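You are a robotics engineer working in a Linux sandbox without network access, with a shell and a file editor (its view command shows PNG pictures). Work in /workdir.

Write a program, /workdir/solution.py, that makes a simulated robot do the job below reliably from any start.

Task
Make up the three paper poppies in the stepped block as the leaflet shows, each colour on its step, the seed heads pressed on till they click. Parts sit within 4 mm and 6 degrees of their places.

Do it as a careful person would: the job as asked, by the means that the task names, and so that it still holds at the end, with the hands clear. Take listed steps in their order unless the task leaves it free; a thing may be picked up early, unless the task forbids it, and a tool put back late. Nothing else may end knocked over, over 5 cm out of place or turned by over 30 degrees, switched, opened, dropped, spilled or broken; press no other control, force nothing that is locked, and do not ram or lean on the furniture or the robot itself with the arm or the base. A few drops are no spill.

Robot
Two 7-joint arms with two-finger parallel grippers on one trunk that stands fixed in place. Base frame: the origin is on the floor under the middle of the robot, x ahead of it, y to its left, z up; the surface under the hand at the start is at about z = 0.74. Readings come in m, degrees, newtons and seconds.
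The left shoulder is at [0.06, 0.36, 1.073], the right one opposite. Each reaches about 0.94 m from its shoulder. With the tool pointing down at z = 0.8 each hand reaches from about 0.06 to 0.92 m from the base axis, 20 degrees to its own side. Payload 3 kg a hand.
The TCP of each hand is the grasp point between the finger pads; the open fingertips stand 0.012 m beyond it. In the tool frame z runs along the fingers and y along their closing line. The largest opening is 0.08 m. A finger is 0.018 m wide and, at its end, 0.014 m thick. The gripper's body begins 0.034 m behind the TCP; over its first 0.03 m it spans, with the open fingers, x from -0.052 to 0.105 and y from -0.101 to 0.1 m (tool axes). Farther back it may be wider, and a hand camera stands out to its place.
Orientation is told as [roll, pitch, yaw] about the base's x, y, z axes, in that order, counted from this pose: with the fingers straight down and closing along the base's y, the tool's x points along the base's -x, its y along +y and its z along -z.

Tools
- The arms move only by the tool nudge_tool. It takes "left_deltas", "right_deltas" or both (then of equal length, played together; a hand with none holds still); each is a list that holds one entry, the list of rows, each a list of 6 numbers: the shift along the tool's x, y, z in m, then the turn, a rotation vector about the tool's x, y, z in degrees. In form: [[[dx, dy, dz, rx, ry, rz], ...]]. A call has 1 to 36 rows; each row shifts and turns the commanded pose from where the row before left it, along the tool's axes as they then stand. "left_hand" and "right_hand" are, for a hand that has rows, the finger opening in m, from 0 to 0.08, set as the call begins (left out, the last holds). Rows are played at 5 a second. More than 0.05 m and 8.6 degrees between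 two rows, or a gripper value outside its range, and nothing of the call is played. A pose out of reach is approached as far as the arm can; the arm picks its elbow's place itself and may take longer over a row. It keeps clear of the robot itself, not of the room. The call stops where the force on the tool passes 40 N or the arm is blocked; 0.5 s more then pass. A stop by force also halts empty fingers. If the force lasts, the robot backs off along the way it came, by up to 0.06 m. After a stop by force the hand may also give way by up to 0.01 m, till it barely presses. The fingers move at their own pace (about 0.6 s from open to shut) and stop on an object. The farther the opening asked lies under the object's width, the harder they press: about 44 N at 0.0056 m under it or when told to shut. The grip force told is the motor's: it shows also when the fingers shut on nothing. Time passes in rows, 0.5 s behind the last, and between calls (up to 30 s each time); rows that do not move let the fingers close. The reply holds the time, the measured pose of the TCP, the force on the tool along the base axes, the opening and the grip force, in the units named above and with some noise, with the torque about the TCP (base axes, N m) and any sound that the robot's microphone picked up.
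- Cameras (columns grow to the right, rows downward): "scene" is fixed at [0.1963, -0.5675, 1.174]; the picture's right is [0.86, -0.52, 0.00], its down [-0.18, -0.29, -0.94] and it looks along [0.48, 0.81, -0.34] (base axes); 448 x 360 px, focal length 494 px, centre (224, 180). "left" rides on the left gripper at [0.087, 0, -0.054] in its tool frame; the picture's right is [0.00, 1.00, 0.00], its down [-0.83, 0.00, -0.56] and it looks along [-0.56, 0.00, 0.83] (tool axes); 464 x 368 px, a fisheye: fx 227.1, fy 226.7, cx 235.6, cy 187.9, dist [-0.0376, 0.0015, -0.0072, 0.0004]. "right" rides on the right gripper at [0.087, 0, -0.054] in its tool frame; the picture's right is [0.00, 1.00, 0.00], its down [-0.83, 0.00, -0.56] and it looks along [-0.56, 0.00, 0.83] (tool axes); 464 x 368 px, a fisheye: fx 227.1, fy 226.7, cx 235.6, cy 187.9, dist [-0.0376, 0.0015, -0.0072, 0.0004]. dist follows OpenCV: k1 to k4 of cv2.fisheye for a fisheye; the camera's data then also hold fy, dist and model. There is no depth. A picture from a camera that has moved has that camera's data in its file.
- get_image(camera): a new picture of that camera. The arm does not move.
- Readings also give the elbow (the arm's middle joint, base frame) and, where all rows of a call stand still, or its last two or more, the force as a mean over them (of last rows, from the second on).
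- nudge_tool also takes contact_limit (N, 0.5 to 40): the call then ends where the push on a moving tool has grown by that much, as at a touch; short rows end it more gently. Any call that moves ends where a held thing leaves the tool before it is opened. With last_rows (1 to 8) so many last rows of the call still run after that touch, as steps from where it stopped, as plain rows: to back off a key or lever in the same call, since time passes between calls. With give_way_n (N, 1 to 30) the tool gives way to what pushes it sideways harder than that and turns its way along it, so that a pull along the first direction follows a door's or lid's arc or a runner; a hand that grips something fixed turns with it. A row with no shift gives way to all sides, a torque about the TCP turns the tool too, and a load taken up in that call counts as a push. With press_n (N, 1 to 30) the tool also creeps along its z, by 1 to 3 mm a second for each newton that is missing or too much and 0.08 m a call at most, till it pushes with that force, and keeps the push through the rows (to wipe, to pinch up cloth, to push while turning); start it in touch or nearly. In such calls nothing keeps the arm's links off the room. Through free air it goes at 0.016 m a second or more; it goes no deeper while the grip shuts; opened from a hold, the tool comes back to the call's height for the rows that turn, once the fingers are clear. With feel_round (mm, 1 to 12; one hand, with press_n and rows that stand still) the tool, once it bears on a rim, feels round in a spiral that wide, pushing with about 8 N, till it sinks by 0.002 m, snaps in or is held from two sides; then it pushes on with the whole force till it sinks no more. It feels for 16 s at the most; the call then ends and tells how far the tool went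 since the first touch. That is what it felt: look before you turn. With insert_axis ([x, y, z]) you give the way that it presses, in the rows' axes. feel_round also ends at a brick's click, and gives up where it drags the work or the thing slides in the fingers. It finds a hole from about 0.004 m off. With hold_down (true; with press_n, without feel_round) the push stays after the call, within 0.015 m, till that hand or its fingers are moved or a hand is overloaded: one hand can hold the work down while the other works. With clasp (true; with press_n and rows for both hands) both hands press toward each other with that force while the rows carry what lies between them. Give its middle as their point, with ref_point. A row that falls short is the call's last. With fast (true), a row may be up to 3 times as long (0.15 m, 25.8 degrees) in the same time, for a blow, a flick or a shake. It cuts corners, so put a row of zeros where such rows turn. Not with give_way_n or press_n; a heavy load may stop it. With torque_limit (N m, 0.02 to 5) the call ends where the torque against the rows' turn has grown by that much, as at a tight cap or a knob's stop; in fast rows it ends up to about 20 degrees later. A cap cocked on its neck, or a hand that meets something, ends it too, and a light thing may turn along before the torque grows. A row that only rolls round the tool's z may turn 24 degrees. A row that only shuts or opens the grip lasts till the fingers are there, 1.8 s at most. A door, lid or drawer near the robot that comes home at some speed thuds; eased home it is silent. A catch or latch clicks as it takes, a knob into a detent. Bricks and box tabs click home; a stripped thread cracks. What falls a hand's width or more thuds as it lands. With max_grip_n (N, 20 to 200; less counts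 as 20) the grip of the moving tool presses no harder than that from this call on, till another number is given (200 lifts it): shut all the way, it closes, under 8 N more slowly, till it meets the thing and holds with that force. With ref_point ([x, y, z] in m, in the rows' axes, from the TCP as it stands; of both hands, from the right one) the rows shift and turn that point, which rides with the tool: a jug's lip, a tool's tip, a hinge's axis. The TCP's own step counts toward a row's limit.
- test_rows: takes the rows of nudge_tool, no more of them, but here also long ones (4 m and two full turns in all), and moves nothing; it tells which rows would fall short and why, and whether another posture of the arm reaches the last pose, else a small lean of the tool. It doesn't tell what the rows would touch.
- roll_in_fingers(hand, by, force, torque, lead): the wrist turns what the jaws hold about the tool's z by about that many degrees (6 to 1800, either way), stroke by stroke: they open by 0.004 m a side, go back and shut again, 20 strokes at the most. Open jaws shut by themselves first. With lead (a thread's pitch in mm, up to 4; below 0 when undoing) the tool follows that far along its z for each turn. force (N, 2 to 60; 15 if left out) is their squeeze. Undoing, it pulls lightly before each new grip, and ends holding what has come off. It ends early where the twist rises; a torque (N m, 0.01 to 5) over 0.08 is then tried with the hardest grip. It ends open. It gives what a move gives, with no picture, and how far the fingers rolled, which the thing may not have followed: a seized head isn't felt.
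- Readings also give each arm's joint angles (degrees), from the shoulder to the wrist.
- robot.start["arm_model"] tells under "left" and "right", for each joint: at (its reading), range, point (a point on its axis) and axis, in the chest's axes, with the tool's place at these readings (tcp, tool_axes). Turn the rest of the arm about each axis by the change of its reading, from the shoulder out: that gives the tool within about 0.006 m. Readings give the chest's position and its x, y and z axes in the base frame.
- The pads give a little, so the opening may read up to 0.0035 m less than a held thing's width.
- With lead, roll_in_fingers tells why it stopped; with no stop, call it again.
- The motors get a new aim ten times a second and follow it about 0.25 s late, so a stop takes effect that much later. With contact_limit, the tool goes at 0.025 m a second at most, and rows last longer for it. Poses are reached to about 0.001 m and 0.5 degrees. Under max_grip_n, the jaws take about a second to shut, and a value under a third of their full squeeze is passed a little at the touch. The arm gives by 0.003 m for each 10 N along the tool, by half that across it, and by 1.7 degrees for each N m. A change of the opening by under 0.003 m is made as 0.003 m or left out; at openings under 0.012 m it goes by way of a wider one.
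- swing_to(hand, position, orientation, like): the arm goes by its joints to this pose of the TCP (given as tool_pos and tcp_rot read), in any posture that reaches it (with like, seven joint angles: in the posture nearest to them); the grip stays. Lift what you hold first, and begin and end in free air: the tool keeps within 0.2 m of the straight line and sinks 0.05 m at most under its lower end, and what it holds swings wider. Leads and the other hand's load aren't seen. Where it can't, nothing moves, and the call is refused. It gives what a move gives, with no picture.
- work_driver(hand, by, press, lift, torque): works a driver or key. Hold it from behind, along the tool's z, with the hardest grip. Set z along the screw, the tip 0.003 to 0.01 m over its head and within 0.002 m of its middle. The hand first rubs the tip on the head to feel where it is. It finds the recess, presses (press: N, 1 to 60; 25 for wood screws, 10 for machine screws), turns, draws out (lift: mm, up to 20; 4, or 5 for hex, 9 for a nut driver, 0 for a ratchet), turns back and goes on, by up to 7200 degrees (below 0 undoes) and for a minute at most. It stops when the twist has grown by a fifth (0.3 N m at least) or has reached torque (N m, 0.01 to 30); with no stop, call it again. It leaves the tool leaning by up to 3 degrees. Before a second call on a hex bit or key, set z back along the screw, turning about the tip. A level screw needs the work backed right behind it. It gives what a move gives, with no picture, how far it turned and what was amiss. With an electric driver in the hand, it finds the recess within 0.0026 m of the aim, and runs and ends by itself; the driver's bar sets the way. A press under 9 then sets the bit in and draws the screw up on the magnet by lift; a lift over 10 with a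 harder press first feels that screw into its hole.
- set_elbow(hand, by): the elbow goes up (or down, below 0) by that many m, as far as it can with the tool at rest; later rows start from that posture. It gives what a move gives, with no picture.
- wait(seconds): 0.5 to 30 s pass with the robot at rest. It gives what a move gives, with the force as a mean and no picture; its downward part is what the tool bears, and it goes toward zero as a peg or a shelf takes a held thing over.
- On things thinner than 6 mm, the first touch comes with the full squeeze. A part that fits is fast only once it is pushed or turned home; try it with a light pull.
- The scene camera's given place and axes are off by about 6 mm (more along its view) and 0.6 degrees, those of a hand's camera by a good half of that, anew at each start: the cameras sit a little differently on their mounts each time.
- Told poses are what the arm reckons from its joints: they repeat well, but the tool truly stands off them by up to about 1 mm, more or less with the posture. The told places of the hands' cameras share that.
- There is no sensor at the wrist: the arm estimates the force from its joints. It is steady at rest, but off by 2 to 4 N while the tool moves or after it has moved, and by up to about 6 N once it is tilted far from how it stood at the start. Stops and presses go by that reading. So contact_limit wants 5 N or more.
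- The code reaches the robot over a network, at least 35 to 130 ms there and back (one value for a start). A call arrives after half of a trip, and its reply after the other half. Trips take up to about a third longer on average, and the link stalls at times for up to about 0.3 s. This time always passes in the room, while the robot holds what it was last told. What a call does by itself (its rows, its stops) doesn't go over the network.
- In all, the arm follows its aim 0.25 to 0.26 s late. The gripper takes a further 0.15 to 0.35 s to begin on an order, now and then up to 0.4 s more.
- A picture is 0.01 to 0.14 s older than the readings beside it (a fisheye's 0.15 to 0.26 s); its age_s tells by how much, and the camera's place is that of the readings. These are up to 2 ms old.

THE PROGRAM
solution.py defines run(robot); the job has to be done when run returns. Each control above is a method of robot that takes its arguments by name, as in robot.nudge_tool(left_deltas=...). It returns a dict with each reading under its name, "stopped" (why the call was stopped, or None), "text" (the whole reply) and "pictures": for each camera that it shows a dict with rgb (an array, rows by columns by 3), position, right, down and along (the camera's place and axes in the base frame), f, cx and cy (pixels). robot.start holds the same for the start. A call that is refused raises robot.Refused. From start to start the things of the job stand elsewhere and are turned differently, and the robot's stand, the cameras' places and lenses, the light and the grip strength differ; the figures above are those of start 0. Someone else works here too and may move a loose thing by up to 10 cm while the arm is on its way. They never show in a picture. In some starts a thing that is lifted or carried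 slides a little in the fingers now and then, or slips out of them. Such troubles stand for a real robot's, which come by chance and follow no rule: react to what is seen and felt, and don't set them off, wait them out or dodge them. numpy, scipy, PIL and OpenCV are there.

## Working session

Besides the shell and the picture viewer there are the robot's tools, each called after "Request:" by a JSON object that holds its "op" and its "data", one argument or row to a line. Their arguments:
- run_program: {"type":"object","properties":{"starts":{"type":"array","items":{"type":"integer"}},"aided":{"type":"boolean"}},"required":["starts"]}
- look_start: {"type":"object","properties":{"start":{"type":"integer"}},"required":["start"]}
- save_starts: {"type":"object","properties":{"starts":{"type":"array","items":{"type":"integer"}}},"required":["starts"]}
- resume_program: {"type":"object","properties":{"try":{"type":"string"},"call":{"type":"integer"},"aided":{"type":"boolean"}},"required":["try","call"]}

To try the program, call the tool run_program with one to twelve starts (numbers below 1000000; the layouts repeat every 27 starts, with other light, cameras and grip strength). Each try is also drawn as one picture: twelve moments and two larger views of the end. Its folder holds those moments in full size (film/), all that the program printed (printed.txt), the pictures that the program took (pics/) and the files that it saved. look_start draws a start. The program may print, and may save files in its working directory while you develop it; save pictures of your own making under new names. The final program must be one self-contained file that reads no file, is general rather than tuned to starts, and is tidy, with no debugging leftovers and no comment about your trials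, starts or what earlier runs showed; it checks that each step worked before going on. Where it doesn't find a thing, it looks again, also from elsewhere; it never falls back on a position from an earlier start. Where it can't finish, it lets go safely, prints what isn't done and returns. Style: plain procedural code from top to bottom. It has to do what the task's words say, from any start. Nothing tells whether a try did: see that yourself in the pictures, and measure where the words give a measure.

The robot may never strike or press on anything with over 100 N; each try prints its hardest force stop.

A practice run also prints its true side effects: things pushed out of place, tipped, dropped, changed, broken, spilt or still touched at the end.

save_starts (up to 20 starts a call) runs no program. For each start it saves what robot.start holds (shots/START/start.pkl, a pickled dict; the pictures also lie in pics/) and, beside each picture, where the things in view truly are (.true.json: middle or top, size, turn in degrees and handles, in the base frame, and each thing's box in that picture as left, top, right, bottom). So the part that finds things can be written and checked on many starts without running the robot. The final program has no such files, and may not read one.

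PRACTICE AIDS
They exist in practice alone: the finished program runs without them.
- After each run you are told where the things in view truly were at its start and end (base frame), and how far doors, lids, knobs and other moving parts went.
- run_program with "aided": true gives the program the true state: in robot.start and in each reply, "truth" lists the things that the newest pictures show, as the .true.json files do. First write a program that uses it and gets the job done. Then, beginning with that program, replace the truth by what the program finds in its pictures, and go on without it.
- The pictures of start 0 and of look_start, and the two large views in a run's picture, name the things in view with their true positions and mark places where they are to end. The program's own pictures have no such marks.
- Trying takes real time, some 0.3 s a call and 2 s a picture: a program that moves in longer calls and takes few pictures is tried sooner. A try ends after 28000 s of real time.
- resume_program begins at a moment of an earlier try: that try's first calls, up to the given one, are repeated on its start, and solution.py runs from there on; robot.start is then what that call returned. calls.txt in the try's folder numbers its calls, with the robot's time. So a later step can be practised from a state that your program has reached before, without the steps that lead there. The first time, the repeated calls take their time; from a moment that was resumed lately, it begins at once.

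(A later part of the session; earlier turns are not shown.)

View /workdir/runs/064_start193/film.png

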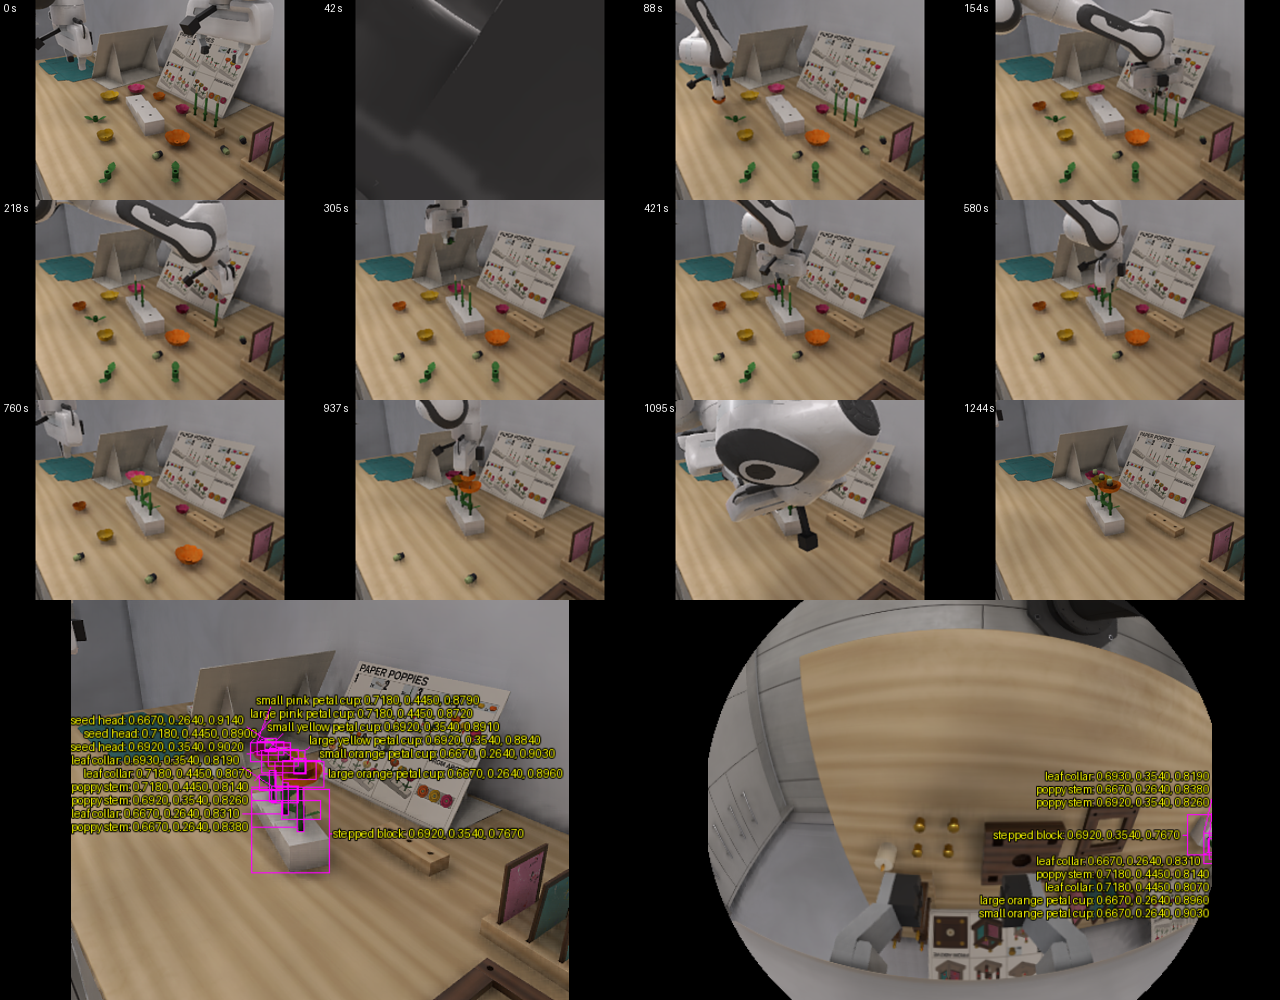

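```bash
cd /workdir; ./mk.sh final; awk 'length > 120 {print FILENAME": "FNR}' solution.py; grep -n -i "truth\|open(\|pickle\|debug\|trial\|\bstart [0-9]\|TODO" solution.py; python3 -m pyflakes solution.py 2>/dev/null; cp solution.py tmp/final_v3.py; rm -rf tmp/dev_065; cp -r dev tmp/dev_065; cat dev/p1.py dev/p2.py
```

```text
1434 solution.py
"""Makes up three paper poppies in the stepped block.

Things are found with the hand cameras, by fitting their outlines to the pictures.
Poses are 4 x 4 matrices; a part's own z runs up its axis from its foot.
"""
from collections import Counter
from itertools import product

import cv2
import numpy as np
from scipy.spatial.transform import Rotation

MM = 0.001
TABLE = 0.74
UP = np.array([0.0, 0.0, 1.0])


# ---------------------------------------------------------------- geometry

def frame(position=(0, 0, 0), rotation=np.eye(3)):
    pose = np.eye(4)
    pose[:3, :3], pose[:3, 3] = rotation, position
    return pose


def turn(axes, degrees):
    return Rotation.from_euler(axes, degrees, degrees=True).as_matrix()


def carry(pose, points):
    return np.asarray(points, float) @ pose[:3, :3].T + pose[:3, 3]


def shifted(pose, by):
    return frame(pose[:3, 3] + by, pose[:3, :3])


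def spun(pose, point, degrees):
    """The pose, turned about the vertical through a point."""
    return frame(point, turn('z', degrees)) @ frame(-point) @ pose


def unit(vectors):
    return vectors / (np.linalg.norm(vectors, axis=-1, keepdims=True) + 1e-12)


def heading(vector):
    return np.degrees(np.arctan2(vector[1], vector[0]))


def angle(a, b):
    return np.degrees(np.arccos(np.clip(unit(a) @ unit(b), -1, 1)))


def apart(a, b):
    """Level distance between two poses."""
    return np.linalg.norm(a[:2, 3] - b[:2, 3])


def tool_axes(yaw, pitch=0):
    """Fingers down at pitch 0; a positive pitch raises the camera's side."""
    return turn('xyz', [0, pitch, yaw]) @ np.diag([-1.0, 1.0, -1.0])


# ---------------------------------------------------------------- shapes: lists of (convex piece, colour)

def lathe(*profile):
    """Points of a turned body, from (radius, height) pairs in mm."""
    a = np.radians(np.arange(0, 360, 15))
    return np.vstack([np.c_[r * np.cos(a), r * np.sin(a), np.full(len(a), z)] for r, z in profile]) * MM


def box(xs, ys, zs):
    return np.array([(x, y, z) for x in xs for y in ys for z in zs], float) * MM


def cup_shape(colour, petals, rim, top, belly):
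    along = np.linspace(-1, 1, 9)
    a, radius = np.pi / petals * along, rim - 0.06 * rim * along ** 2 + 0.3 * along
    edge = np.c_[radius * np.cos(a), radius * np.sin(a), top - 3.9 * along ** 2 - along] * MM
    petal = np.vstack([edge, lathe((11, 0), *belly)])
    wall = [(petal @ turn('z', -360 / petals * (k + 0.055)), colour) for k in range(petals)]
    return wall + [(lathe((2.6, 8)), 'hole')]


def pad_shape(opening):
    half = opening / MM / 2
    pad = np.vstack([box((-9, 9), (half + 0.8, half + 9.3), (-4.8,)), box((-9, 9), (half, half + 9.4), (10.1,)),
                     box((-6.5, 6.5), (half,), (1.5, 6))])
    return [(pad, 'dark'), (pad * [1, -1, 1], 'dark')]


def finger_pieces(opening):
    half = opening / MM / 2
    bend = box((-9, 9), (half + 8, half + 15), (-5,))
    knee = box((-10, 10), (half + 20, half + 28), (-18,))
    tip = np.vstack([box((-9, 9), (half, half + 14), (11,)), box((-9, 9), (half, half + 15), (-5,))])
    finger = [tip, np.vstack([bend, knee]), np.vstack([knee, box((-13, 13), (half + 14, half + 32), (-34,))])]
    return finger + [piece * [1, -1, 1] for piece in finger]


CAMERA = frame((0.0867, 0, -0.0536), turn('y', -34.22) @ turn('z', 90))
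PALM = [box((-20, 20), (y, y + 20), (-34, -45)) for y in range(-100, 100, 20)]
COLOURS = ('orange', 'yellow', 'pink')
STEP_TOPS = (54, 42, 30)
HOLES = np.array([(94 * (k - 1), 0, top) for k, top in enumerate(STEP_TOPS)]) * MM
LEAF = np.array([(x, side * y, z) for side in (1, -1) for x, y, z in
                 ((8, 3.4, 4.2), (26, 11.4, 13.4), (32, 10.4, 15.9), (38, 5.8, 18.4), (42.8, 0, 19.8))]) * MM
SHAPES = {
    'block': [(box((-141, 94 * k - 47), (-35.8, 35.8), (0, top)), 'grey') for k, top in enumerate(STEP_TOPS)]
             + [(lathe((4.7, 0)) + hole, 'hole') for hole in HOLES],
    'rack': [(box((-82, 82), (-24, 24), (0, 26)), None)],
    'stem': [(lathe((3.8, 0), (4.3, 0.5), (4.3, 112)), 'green'), (lathe((4.3, 43.5), (7.5, 48), (7.5, 50)), 'green'),
             (lathe((2.5, 112), (2.5, 137)), None)],
    'collar': [(lathe((9, 0), (9, 19.8)), 'green'), (LEAF, 'green'), (LEAF * [-1, 1, 1], 'green'),
               (lathe((4.8, 19.8)), 'hole')],
    'head': [(lathe((8.5, 0.2), (10, 9), (10.6, 18.4)), 'dark'),
             (lathe((8.8, 18.4), (8.7, 22), (8.3, 27), (7.6, 30.6)), 'pale')],
    **{'large ' + colour: cup_shape(colour, 5, 41.3, 29, ((24, 7), (34, 16))) for colour in COLOURS},
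    **{'small ' + colour: cup_shape(colour, 4, 28.3, 27, ((21, 7), (24.5, 16))) for colour in COLOURS},
}
PALE_END = SHAPES['head'][1:]


# ---------------------------------------------------------------- pictures

def project(view, points):
    """Pixels of world points in a fisheye view."""
    x, y, z = np.moveaxis((points - view['pose'][:3, 3]) @ view['pose'][:3, :3], -1, 0)
    r = np.hypot(x, y) + 1e-9
    t = np.minimum(np.arctan2(r, z), 1.4)
    scale = t * np.polyval([*view['dist'][::-1], 1], t * t) / r
    return np.stack([view['cx'] + view['f'] * x * scale, view['cy'] + view['fy'] * y * scale], -1)


def sample(image, pixels, nearest=False):
    pixels = pixels.astype(np.float32)
    return cv2.remap(image, pixels[..., 0], pixels[..., 1], cv2.INTER_NEAREST if nearest else cv2.INTER_LINEAR)


def chroma(rgb):
    r, g, b = np.moveaxis(rgb / rgb.sum(-1, keepdims=True), -1, 0)
    return (r - g) / 2 ** 0.5, (r + g - 2 * b) / 6 ** 0.5


def colour_masks(rgb):
    """Masks by colour, of a picture that is scaled to make the table white."""
    x, y = chroma(rgb + 0.01)
    strength, hue = np.hypot(x, y), np.degrees(np.arctan2(y, x))
    light = rgb.mean(-1)
    masks = {
        'green': (strength > 0.075) & ((hue > 135) | (hue < -165)),
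        'orange': (strength > 0.17) & (hue > 40) & (hue < 71),
        'yellow': (strength > 0.11) & (hue >= 71) & (hue < 105),
        'pink': (strength > 0.11) & (hue > -40) & (hue < 10),
        'pale': (x < -0.027) & (x > -0.1) & (abs(y) < 0.045),
        'table': (abs(x) < 0.03) & (abs(y) < 0.045) & (light > 0.5),
    }
    around = [cv2.morphologyEx(light, cv2.MORPH_CLOSE, np.ones((n, n), np.uint8)) for n in (21, 51)]
    masks['hole'] = light < 0.75 * around[0]
    masks['dark'] = (light < 0.6 * around[1]) & (strength < 0.2) & ~masks['green'] & ((y < -0.03) | (light < 0.3))
    masks['grey'] = (y < -0.045) & (abs(x + 0.02) < 0.05) & ~masks['dark']
    masks['table'] = cv2.erode((masks['table'] & ~masks['hole']).astype(np.uint8), np.ones((5, 5), np.uint8))
    return {name: mask.astype(np.uint8) for name, mask in masks.items()}


def make_view(picture, pose, wood):
    """A picture made ready for fitting; pose is the camera's, wood the table's colour in that camera."""
    view = {key: picture[key] for key in ('f', 'fy', 'cx', 'cy', 'dist')}
    view['pose'] = pose
    rgb = cv2.GaussianBlur(picture['rgb'].astype(np.float32), (0, 0), 0.8)
    rows, columns = np.indices(rgb.shape[:2])
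    view['open'] = ((np.hypot(columns - view['cx'], rows - view['cy']) < view['f'] * 0.97)
                    & (rows > 1) & (rows < rgb.shape[0] - 2)).astype(np.uint8)
    on_table = (np.hypot(*chroma(rgb / wood + 0.01)) < 0.04) & (view['open'] > 0)
    view['rgb'] = rgb / np.median(rgb[on_table], 0) if on_table.sum() > 5000 else rgb / wood
    view.update(colour_masks(view['rgb']))
    return view


def hide(view, pieces, pose):
    """The view without what these convex pieces cover."""
    mask = view['open'].copy()
    for piece in pieces:
        hull = cv2.convexHull(project(view, carry(pose, piece)).round().astype(np.int32))
        cv2.fillConvexPoly(mask, hull, 0)
        cv2.polylines(mask, [hull], True, 0, 5)
    return {**view, 'open': mask}


def hide_things(view, things):
    for thing in things:
        view = hide(view, [points for points, _ in SHAPES[thing['kind']]], thing['pose'])
    return view


def outline(shape, pose, view):
    """Points on a thing's outline as the camera sees it, their outward normals and their colours."""
    eye = view['pose'][:3, 3]
    pieces = [(carry(pose, points), colour) for points, colour in shape]
    axis = unit(np.vstack([points for points, _ in pieces]).mean(0) - eye)
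    across = unit(np.cross(axis, view['pose'][:3, 1]))
    basis = np.array([across, np.cross(axis, across)]).T

    def flat(points):
        return view['f'] * ((points - eye) @ basis) / np.maximum((points - eye) @ axis, 0.01)[:, None]

    hulls = []
    for points, _ in pieces:
        ring = points[cv2.convexHull(flat(points).astype(np.float32), returnPoints=False)[:, 0]]
        hulls.append((ring, unit(np.cross(np.roll(ring, -1, 0) - ring, ring - eye))))
    found = []
    for k, (ring, normals) in enumerate(hulls):
        ring = np.vstack([ring, ring[:1]])
        run = np.r_[0, np.cumsum(np.linalg.norm(np.diff(flat(ring), axis=0), axis=1))]
        at = np.linspace(0, run[-1], int(np.clip(run[-1] / 2, 12, 200)), endpoint=False)
        points = np.stack([np.interp(at, run, ring[:, i]) for i in range(3)], 1)
        free = np.full(len(at), pieces[k][1] is not None)
        for j, (_, sides) in enumerate(hulls):
            if j != k and 'hole' not in (pieces[j][1], pieces[k][1]):
                free &= (unit(points - eye) @ sides.T).max(1) > (1e-4 if j < k else -1e-4)
        found.append((points[free], normals[np.searchsorted(run, at[free], 'right') - 1],
                      np.full(free.sum(), pieces[k][1], object)))
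    return [np.concatenate(column) for column in zip(*found)]


def edges(shape, pose, view, reach):
    """How many pixels outward the picture's edge lies from each visible outline point (nan: none in reach)."""
    points, normals, colours = outline(shape, pose, view)
    seen = sample(view['open'], project(view, points[None]), True)[0] > 0 if len(points) else []
    points, normals, colours = points[seen], normals[seen], colours[seen]
    pixel = np.linalg.norm(points - view['pose'][:3, 3], axis=1) / view['f']
    if not len(points):
        return points, normals, pixel, np.zeros(0)
    steps = np.arange(-reach - 2.25, reach + 2.5, 0.5)
    lines = project(view, points[:, None] + (normals * pixel[:, None])[:, None] * steps[:, None])
    inside = np.zeros(lines.shape[:2], bool)
    for colour in set(colours):
        inside[colours == colour] = sample(view[colour], lines[colours == colour], True)
    middles = steps[:-1] + 0.25
    leaves = inside[:, :-1] & ~inside[:, 1:] & (abs(middles) <= reach) & (sample(view['open'], lines, True)[:, 1:] > 0)
    offset = middles[np.where(leaves, abs(middles), 99).argmin(1)]
    sharpness = (np.diff(sample(view['rgb'], lines), axis=1) ** 2).sum(-1) ** 2 + 1e-12
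    for _ in range(3):
        weight = sharpness * np.exp(-0.5 * ((middles - offset[:, None]) / 1.3) ** 2)
        offset = weight @ middles / weight.sum(1)
    return points, normals / pixel[:, None], pixel, np.where(leaves.any(1), offset, np.nan)


def fit(shape, guess, views, shift, twist, about=None, reach=8):
    """Moves a guessed pose till the thing's outline lies on the pictures' edges.

    shift (mm) and twist (degrees) tell how unsure the guess is, along the axes and round the origin of `about`.
    Returns the pose and the share of the visible outline that matches.
    """
    if not views:
        return guess, 0
    about = frame(guess[:3, 3]) if about is None else about
    doubt = np.r_[np.ones(3) * shift * MM, np.radians(np.ones(3) * twist)] + 1e-7
    change, pose = np.zeros(6), guess
    for span in (reach, reach, reach, reach / 2, reach / 2, 3, 3, 2.5, 2.5):
        points, normals, _, offset = map(np.concatenate, zip(*(edges(shape, pose, view, max(span, 2.5))
                                                               for view in views)))
        good = np.isfinite(offset)
        slope = np.hstack([normals @ about[:3, :3],
                           np.cross(points - about[:3, 3], normals) @ about[:3, :3]])[good] * doubt
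        step = np.zeros(6)
        for _ in range(3):
            weight = 1 / (1 + ((offset[good] - slope @ step) / max(span / 3, 0.8)) ** 2) ** 2
            step = np.linalg.solve((slope.T * weight) @ slope + np.eye(6), (slope.T * weight) @ offset[good] - change)
        change += step
        motion = change * doubt
        pose = about @ frame(motion[:3], Rotation.from_rotvec(motion[3:]).as_matrix()) @ np.linalg.inv(about) @ guess
    return pose, (abs(offset[good]) < 1.5).sum() / max(len(offset), 15)


def best_fit(shape, guesses, views, shift, twist, **options):
    return max((fit(shape, guess, views, shift, twist, **options) for guess in guesses), key=lambda found: found[1])


def inner_cup(large, views):
    """The pose of the small cup in a large one, and how clearly it shows: its notched far rim is the lighter."""
    a = np.radians(np.arange(0, 360, 2))
    out = np.c_[np.cos(a), np.sin(a), 0 * a]
    wall = (UP + 0.345 * out) * MM
    rim = 0.019 * out + wall * (26.5 - 3.9 * np.exp(-abs((np.degrees(a) - 2.4) % 90 - 45) / 11))[:, None]
    poses = [large @ frame(UP * 0.008, turn('z', yaw)) for yaw in range(90)]
    nudges = np.array([[(x / 2, y / 2)] for x in range(-2, 3) for y in range(-2, 3)])
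    scores = np.zeros(len(poses))
    for view in views:
        light = np.log(view['rgb'].mean(-1) + 0.01)
        away = unit((large[:3, 3] - view['pose'][:3, 3]) * [1, 1, 0])
        for k, pose in enumerate(poses):
            weight = np.clip(out @ pose[:3, :3].T @ away + 0.3, 0, 0.3)
            below, above = (sample(light, project(view, carry(pose, rim + by * wall)) + nudges) for by in (-0.4, 0.4))
            scores[k] += (np.clip(below - above, -0.15, 0.15) @ weight).max() / weight.sum() / len(views)
    return poses[scores.argmax()], scores.max()


def camera_mount(pictures, wood):
    """Where a hand's camera truly sits on the tool, from where the open finger pads show."""
    views = [make_view(picture, CAMERA, wood) for picture in pictures]
    about = frame(CAMERA[:3, 3])
    guesses = [frame(CAMERA[:3, :3] @ [x, y, 0]) for x in (-0.004, 0.004) for y in (-0.004, 0.004)]
    pads, _ = best_fit(pad_shape(0.08), guesses, views[:2], 4, 0.1, about=about, reach=16)
    pads, match = fit(pad_shape(0.08), pads, views, 4, 0.1, about=about, reach=4)
    return np.linalg.inv(pads) @ CAMERA, match


# ---------------------------------------------------------------- finding things

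CELL = 0.003
GRID = np.stack(np.meshgrid(np.arange(0.2, 1.1, CELL), np.arange(-0.5, 0.9, CELL), indexing='ij'), -1)


def from_above(views, colour, height):
    """For each cell of a level plane: the share of the views, nearer ones first, that show the colour there."""
    points = np.dstack([GRID, np.full(GRID.shape[:2], TABLE + height)])
    total, weights = 0, 1e-6
    for view in views:
        pixels = project(view, points)
        weight = sample(view['open'], pixels, True) / ((points - view['pose'][:3, 3]) ** 2).sum(-1) ** 2
        total, weights = total + weight * sample(view[colour], pixels, True), weights + weight
    return total / weights


def patches(mask, least, most):
    """Middle and long direction of each patch of the grid whose area in square cm lies in this range."""
    count, labels, stats, _ = cv2.connectedComponentsWithStats(mask.astype(np.uint8))
    for k in range(1, count):
        if least <= stats[k, cv2.CC_STAT_AREA] * (100 * CELL) ** 2 <= most:
            cells = GRID[labels == k]
            yield cells.mean(0), heading(np.linalg.svd(cells - cells.mean(0), full_matrices=False)[2][0])


def nearest_views(views, pose, count=3):
    showing = [view for view in views if sample(view['open'], project(view, pose[None, None, :3, 3]), True).any()]
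    return sorted(showing, key=lambda view: np.linalg.norm(view['pose'][:3, 3] - pose[:3, 3]))[:count]


def middle(kind, pose):
    return carry(pose, [0, 0, 0.0155 if kind == 'head' else 0])


def fit_resting(kind, guess, views, reach=8):
    """Fits a thing that rests on the table, or a stem in the rack: it can only be shifted along it and turned."""
    if kind == 'stem':
        return fit(SHAPES[kind], guess, views, np.array([4, 4, 0.5]), np.array([0.5, 0.5, 0]), reach=reach)
    shape = PALE_END if kind == 'head' and guess[2, 2] > 0.9 else SHAPES[kind]
    return fit(shape, guess, views, np.array([6, 6, 0.3]), np.array([0, 0, 25]),
               about=frame(middle(kind, guess)), reach=reach)


def resting_guesses(kind, place, direction):
    if kind == 'stem':
        return [frame([*place, TABLE + 0.006])]
    if kind == 'head':
        lying = [frame([*place, TABLE + 0.009], turn('yz', [90, direction + yaw])) for yaw in range(0, 360, 60)]
        standing = [frame([*place, TABLE + 0.0155], turn('y', tilt)) for tilt in (0, 180)]
        return [pose @ frame([0, 0, -0.0155]) for pose in lying + standing]
    yaws = {'block': (0, 180), 'collar': (0,)}.get(kind, (0, 24, 48))
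    return [frame([*place, TABLE], turn('z', direction + yaw)) for yaw in yaws]


def detect(kind, views, known=()):
    """All things of a kind that these views show at rest, as (pose, match), the best match first.

    They are looked for where their colour shows, and at the known poses. A head that stands upside down shows black.
    """
    colour, heights, least, most = {
        'block': ('grey', [0.03], 120, 420), 'stem': ('green', np.arange(0.035, 0.116, 0.016), 0.05, 6),
        'collar': ('green', [0.012], 3, 40), 'head': ('pale', [0.012], 0.5, 9),
        'large': (kind[6:], [0.02], 25, 110), 'small': (kind[6:], [0.018], 8, 45)}[kind.split()[0]]
    share = np.mean([from_above(views, colour, height) for height in heights], 0)
    shown = (share > 0.5) & (GRID[..., 0] > 0.3)
    if kind == 'stem':
        share = cv2.GaussianBlur(share, (0, 0), 1)
        shown &= share == cv2.dilate(share, np.ones((9, 9), np.uint8))
    candidates = [[pose] for pose in known] + [resting_guesses(kind, *patch) for patch in patches(shown, least, most)]
    if kind == 'head':
        black = (from_above(views, 'dark', heights[0]) > 0.5) & (GRID[..., 0] > 0.3)
        candidates += [resting_guesses(kind, *patch)[-1:] for patch in patches(black, 1, most)]
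    found = []
    for guesses in candidates:
        near = nearest_views(views, shifted(guesses[0], UP * np.mean(heights)))
        best = max((fit_resting(kind, guess, near, 6) for guess in guesses), key=lambda tried: tried[1])
        found.append(fit_resting(kind, best[0], near, 6))
    return sorted(found, key=lambda thing: -thing[1])
```

```bash
cd /workdir; cat dev/p3.py; cat tmp/yaw060.py | head -30
```

```text
# ---------------------------------------------------------------- moving and looking

SIDE = {'left': 1, 'right': -1}
OTHER = {'left': 'right', 'right': 'left'}
REST = {'left': (0.4, 0.65, 1.05), 'right': (0.42, -0.5, 1.05)}
CRUISE = 1.03
STILL = [[0.0] * 6]


class Trouble(Exception):
    """A step did not go as planned."""


def shoulder(hand):
    return np.array([0.06, 0.36 * SIDE[hand], 1.073])


def tool(job, hand):
    return frame(job['reply'][hand + '_tool_pos'], turn('xyz', job['reply'][hand + '_tcp_rot']) @ tool_axes(0))


def opening_of(job, hand):
    return job['reply'][hand + '_opening']


def bearing(hand, pose):
    return heading(pose[:3, 3] - shoulder(hand))


def wrist_turn(hand, pose):
    """Degrees by which the wrist is turned from the middle of its range."""
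    return (heading(pose[:3, 1]) - bearing(hand, pose) + 45 * SIDE[hand] + 90) % 360 - 180


def forearm(hand, pose):
    """Points under the wrist and the forearm, and how much farther the arm could stretch."""
    wrist = carry(pose, [0, 0, -0.207])
    back = shoulder(hand) - wrist
    joint = wrist + 0.088 * unit(back - (back @ pose[:3, 2]) * pose[:3, 2])
    span = np.linalg.norm(shoulder(hand) - joint)
    along = min((0.393 ** 2 + span ** 2 - 0.327 ** 2) / (2 * span), 0.393)
    elbow = joint + unit(shoulder(hand) - joint) * along + UP * (0.393 ** 2 - along ** 2) ** 0.5
    axis = np.vstack([np.linspace(wrist, joint, 5), np.linspace(joint, (joint + elbow) / 2, 9)])
    return (axis[:, None] + lathe((50, -25), (25, -52))).reshape(-1, 3), 0.719 - span


def rows_through(hand, poses, step=0.045):
    """Rows along straight lines through these poses, turning the way round that the wrist can go."""
    path = poses[:1]
    for start, goal in zip(poses, poses[1:]):
        spin = wrist_turn(hand, goal) + bearing(hand, goal) - wrist_turn(hand, start) - bearing(hand, start)
        lean = Rotation.from_matrix((turn('z', spin) @ start[:3, :3]).T @ goal[:3, :3]).as_rotvec(degrees=True)
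        shift = goal[:3, 3] - start[:3, 3]
        count = int(max(np.linalg.norm(shift) / step, (abs(spin) + np.linalg.norm(lean)) / 8)) + 1
        for t in np.arange(1, count + 1) / count:
            leaning = Rotation.from_rotvec(t * lean, degrees=True).as_matrix()
            path.append(frame(start[:3, 3] + t * shift, turn('z', t * spin) @ start[:3, :3] @ leaning))
    steps = [np.linalg.inv(a) @ b for a, b in zip(path, path[1:])]
    return [[*map(float, s[:3, 3]), *map(float, Rotation.from_matrix(s[:3, :3]).as_rotvec(degrees=True))]
            for s in steps]


def play(job, hand, rows, opening=None, **options):
    """Plays rows; returns why they were stopped, if they were."""
    if opening is not None:
        options[hand + '_hand'] = opening
    for first in range(0, len(rows), 36):
        job['reply'] = job['robot'].nudge_tool(**{hand + '_deltas': [rows[first:first + 36]]}, **options)
        job['heard'] += [line for line in job['reply']['text'].splitlines() if line.startswith('heard')]
        if job['reply']['stopped']:
            break
    return job['reply']['stopped']


def set_fingers(job, hand, opening, force=20):
    play(job, hand, STILL * 7, opening, max_grip_n=force)
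    return opening_of(job, hand)


def head_for(job, hand, poses, step, **options):
    """Goes through these poses; returns why it was stopped, and how far from the last it ended.

    Rows count from the commanded pose, which is not told: it is reckoned between the goal and the measured pose.
    """
    stopped = play(job, hand, rows_through(hand, [job['aim'][hand], *poses], step) + STILL, **options)
    goal, reached = poses[-1], tool(job, hand)
    miss = reached[:3, 3] - goal[:3, 3]
    twist = Rotation.from_matrix(reached[:3, :3] @ goal[:3, :3].T).as_rotvec()
    if stopped or np.linalg.norm(miss) > 0.004 or np.linalg.norm(twist) > 0.03:
        job['aim'][hand] = reached
    else:
        job['aim'][hand] = frame(goal[:3, 3] + 0.4 * miss, Rotation.from_rotvec(0.4 * twist).as_matrix() @ goal[:3, :3])
    return stopped, np.linalg.norm(miss)


def move(job, hand, *poses, step=0.045, **options):
    """Moves through free air."""
    stopped, miss = head_for(job, hand, poses, step, **options)
    if stopped or miss > 0.015:
        raise Trouble(f'the {hand} hand did not get there: {stopped or "out of reach"}')
    return miss


def settle(job, hand, goal):
    for _ in range(4):
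        if move(job, hand, goal, step=0.01) < 0.8 * MM:
            break


def feel_to(job, hand, goal):
    """Moves slowly till a touch, and returns how far from the goal that is. A stop that does not recur was none."""
    last = np.inf
    for limit in (6, 5, 5, 5):
        stopped, miss = head_for(job, hand, [goal], 0.004, contact_limit=limit)
        if not stopped or miss < 0.002 or last - miss < 0.002 or 'as much as was asked' not in stopped:
            break
        last = miss
        head_for(job, hand, [tool(job, hand) @ frame([0, 0, -0.001])], 0.004)
    return miss


def aloft(hand, pose):
    """The pose at travelling height, drawn in where it would stretch the arm out."""
    high = shifted(pose, UP * max(CRUISE - pose[2, 3], 0))
    return shifted(high, unit(shoulder(hand) - high[:3, 3]) * max(0.01 - forearm(hand, high)[1], 0))


def unlock_elbow(job, hand):
    """An elbow that has gone past full stretch cannot bend by rows; it is swung back."""
    joints = job['reply'][hand + '_joint angles']
    if joints[3] < 27:
        high = aloft(hand, tool(job, hand))
        head_for(job, hand, [high], 0.03)
        job['reply'] = job['robot'].swing_to(hand=hand, position=high[:3, 3].tolist(),
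                                             orientation=job['reply'][hand + '_tcp_rot'],
                                             like=[*joints[:3], 60, *joints[4:]])
        job['aim'][hand] = tool(job, hand)


def travel(job, hand, goal, **options):
    """Goes up, over and down, and keeps the elbow up."""
    unlock_elbow(job, hand)
    move(job, hand, aloft(hand, job['aim'][hand]), aloft(hand, goal), **options)
    if abs(job['reply'][hand + '_joint angles'][2]) > 20:
        job['reply'] = job['robot'].set_elbow(hand=hand, by=0.2)
    if goal[2, 3] < CRUISE:
        move(job, hand, goal, **({'contact_limit': 12} if crowding(job, hand, goal, 0.03) > 0.3 else {'step': 0.03}))


def park(job, hand):
    rest = frame(REST[hand], tool_axes(0))
    if apart(tool(job, hand), rest) > 0.02:
        travel(job, hand, rest)


def in_reach(job, hand, pose):
    rows = rows_through(hand, [tool(job, hand), aloft(hand, tool(job, hand)), aloft(hand, pose), pose], 1)
    return len(rows) > 36 or 'every row is in reach' in job['robot'].test_rows(**{hand + '_deltas': [rows]})


def snapshot(job, hand):
    return job['robot'].get_image(camera=hand)['pictures'][hand]


def view_of(job, hand, picture, pose, opening):
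    view = make_view(picture, pose @ job['mount'][hand], job['wood'][hand])
    view['tool'] = pose
    return hide(view, finger_pieces(opening) + PALM, pose)


def look(job, hand):
    return view_of(job, hand, snapshot(job, hand), tool(job, hand), opening_of(job, hand))


# block yaw; collars, large, small in the order orange, yellow, pink (from the end-of-run listing)
R={1012:(-89,(125,-143,-70),(127,-161,-160),(128,-144,38)),
1013:(96,(-48,-138,-63),(-49,-47,169),(38,-52,41)),
1014:(-89,(-53,38,-69),(55,-18,-163),(127,34,-52)),
1015:(-91,(-56,-145,-72),(47,-20,-20),(-56,125,125)),
1016:(-87,(128,-140,-67),(58,-158,56),(-51,-141,38)),
1017:(-90,(-54,37,110),(127,54,-17),(-54,123,-143)),
1018:(-89,(-52,39,110),(-89,-91,126),(35,-143,36)),
1019:(-97,(-61,30,103),(-170,-97,119),(122,-61,120)),
1020:(-90,(-55,36,109),(-91,-92,-20),(33,35,-143)),
1021:(-90,(125,-142,-70),(-161,-162,-88),(128,126,125)),
1022:(-89,(-56,38,-69),(-162,127,128),(-54,-143,36)),
1023:(-80,(-46,46,121),(137,-79,-7),(137,-46,-46))}
w=lambda v,p:(v+p/2)%p-p/2
for s,(b,c,l,m) in R.items():
    o=[[int(w(y-b-t,180)) for y,t in zip(c,(35,-53,20))],[int(w(y-b,72)) for y in l],[int(w(y-b-36,90)) for y in m]]
    print(s,o,'<<<' if max(abs(v) for r in o for v in r)>5 else '')
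```

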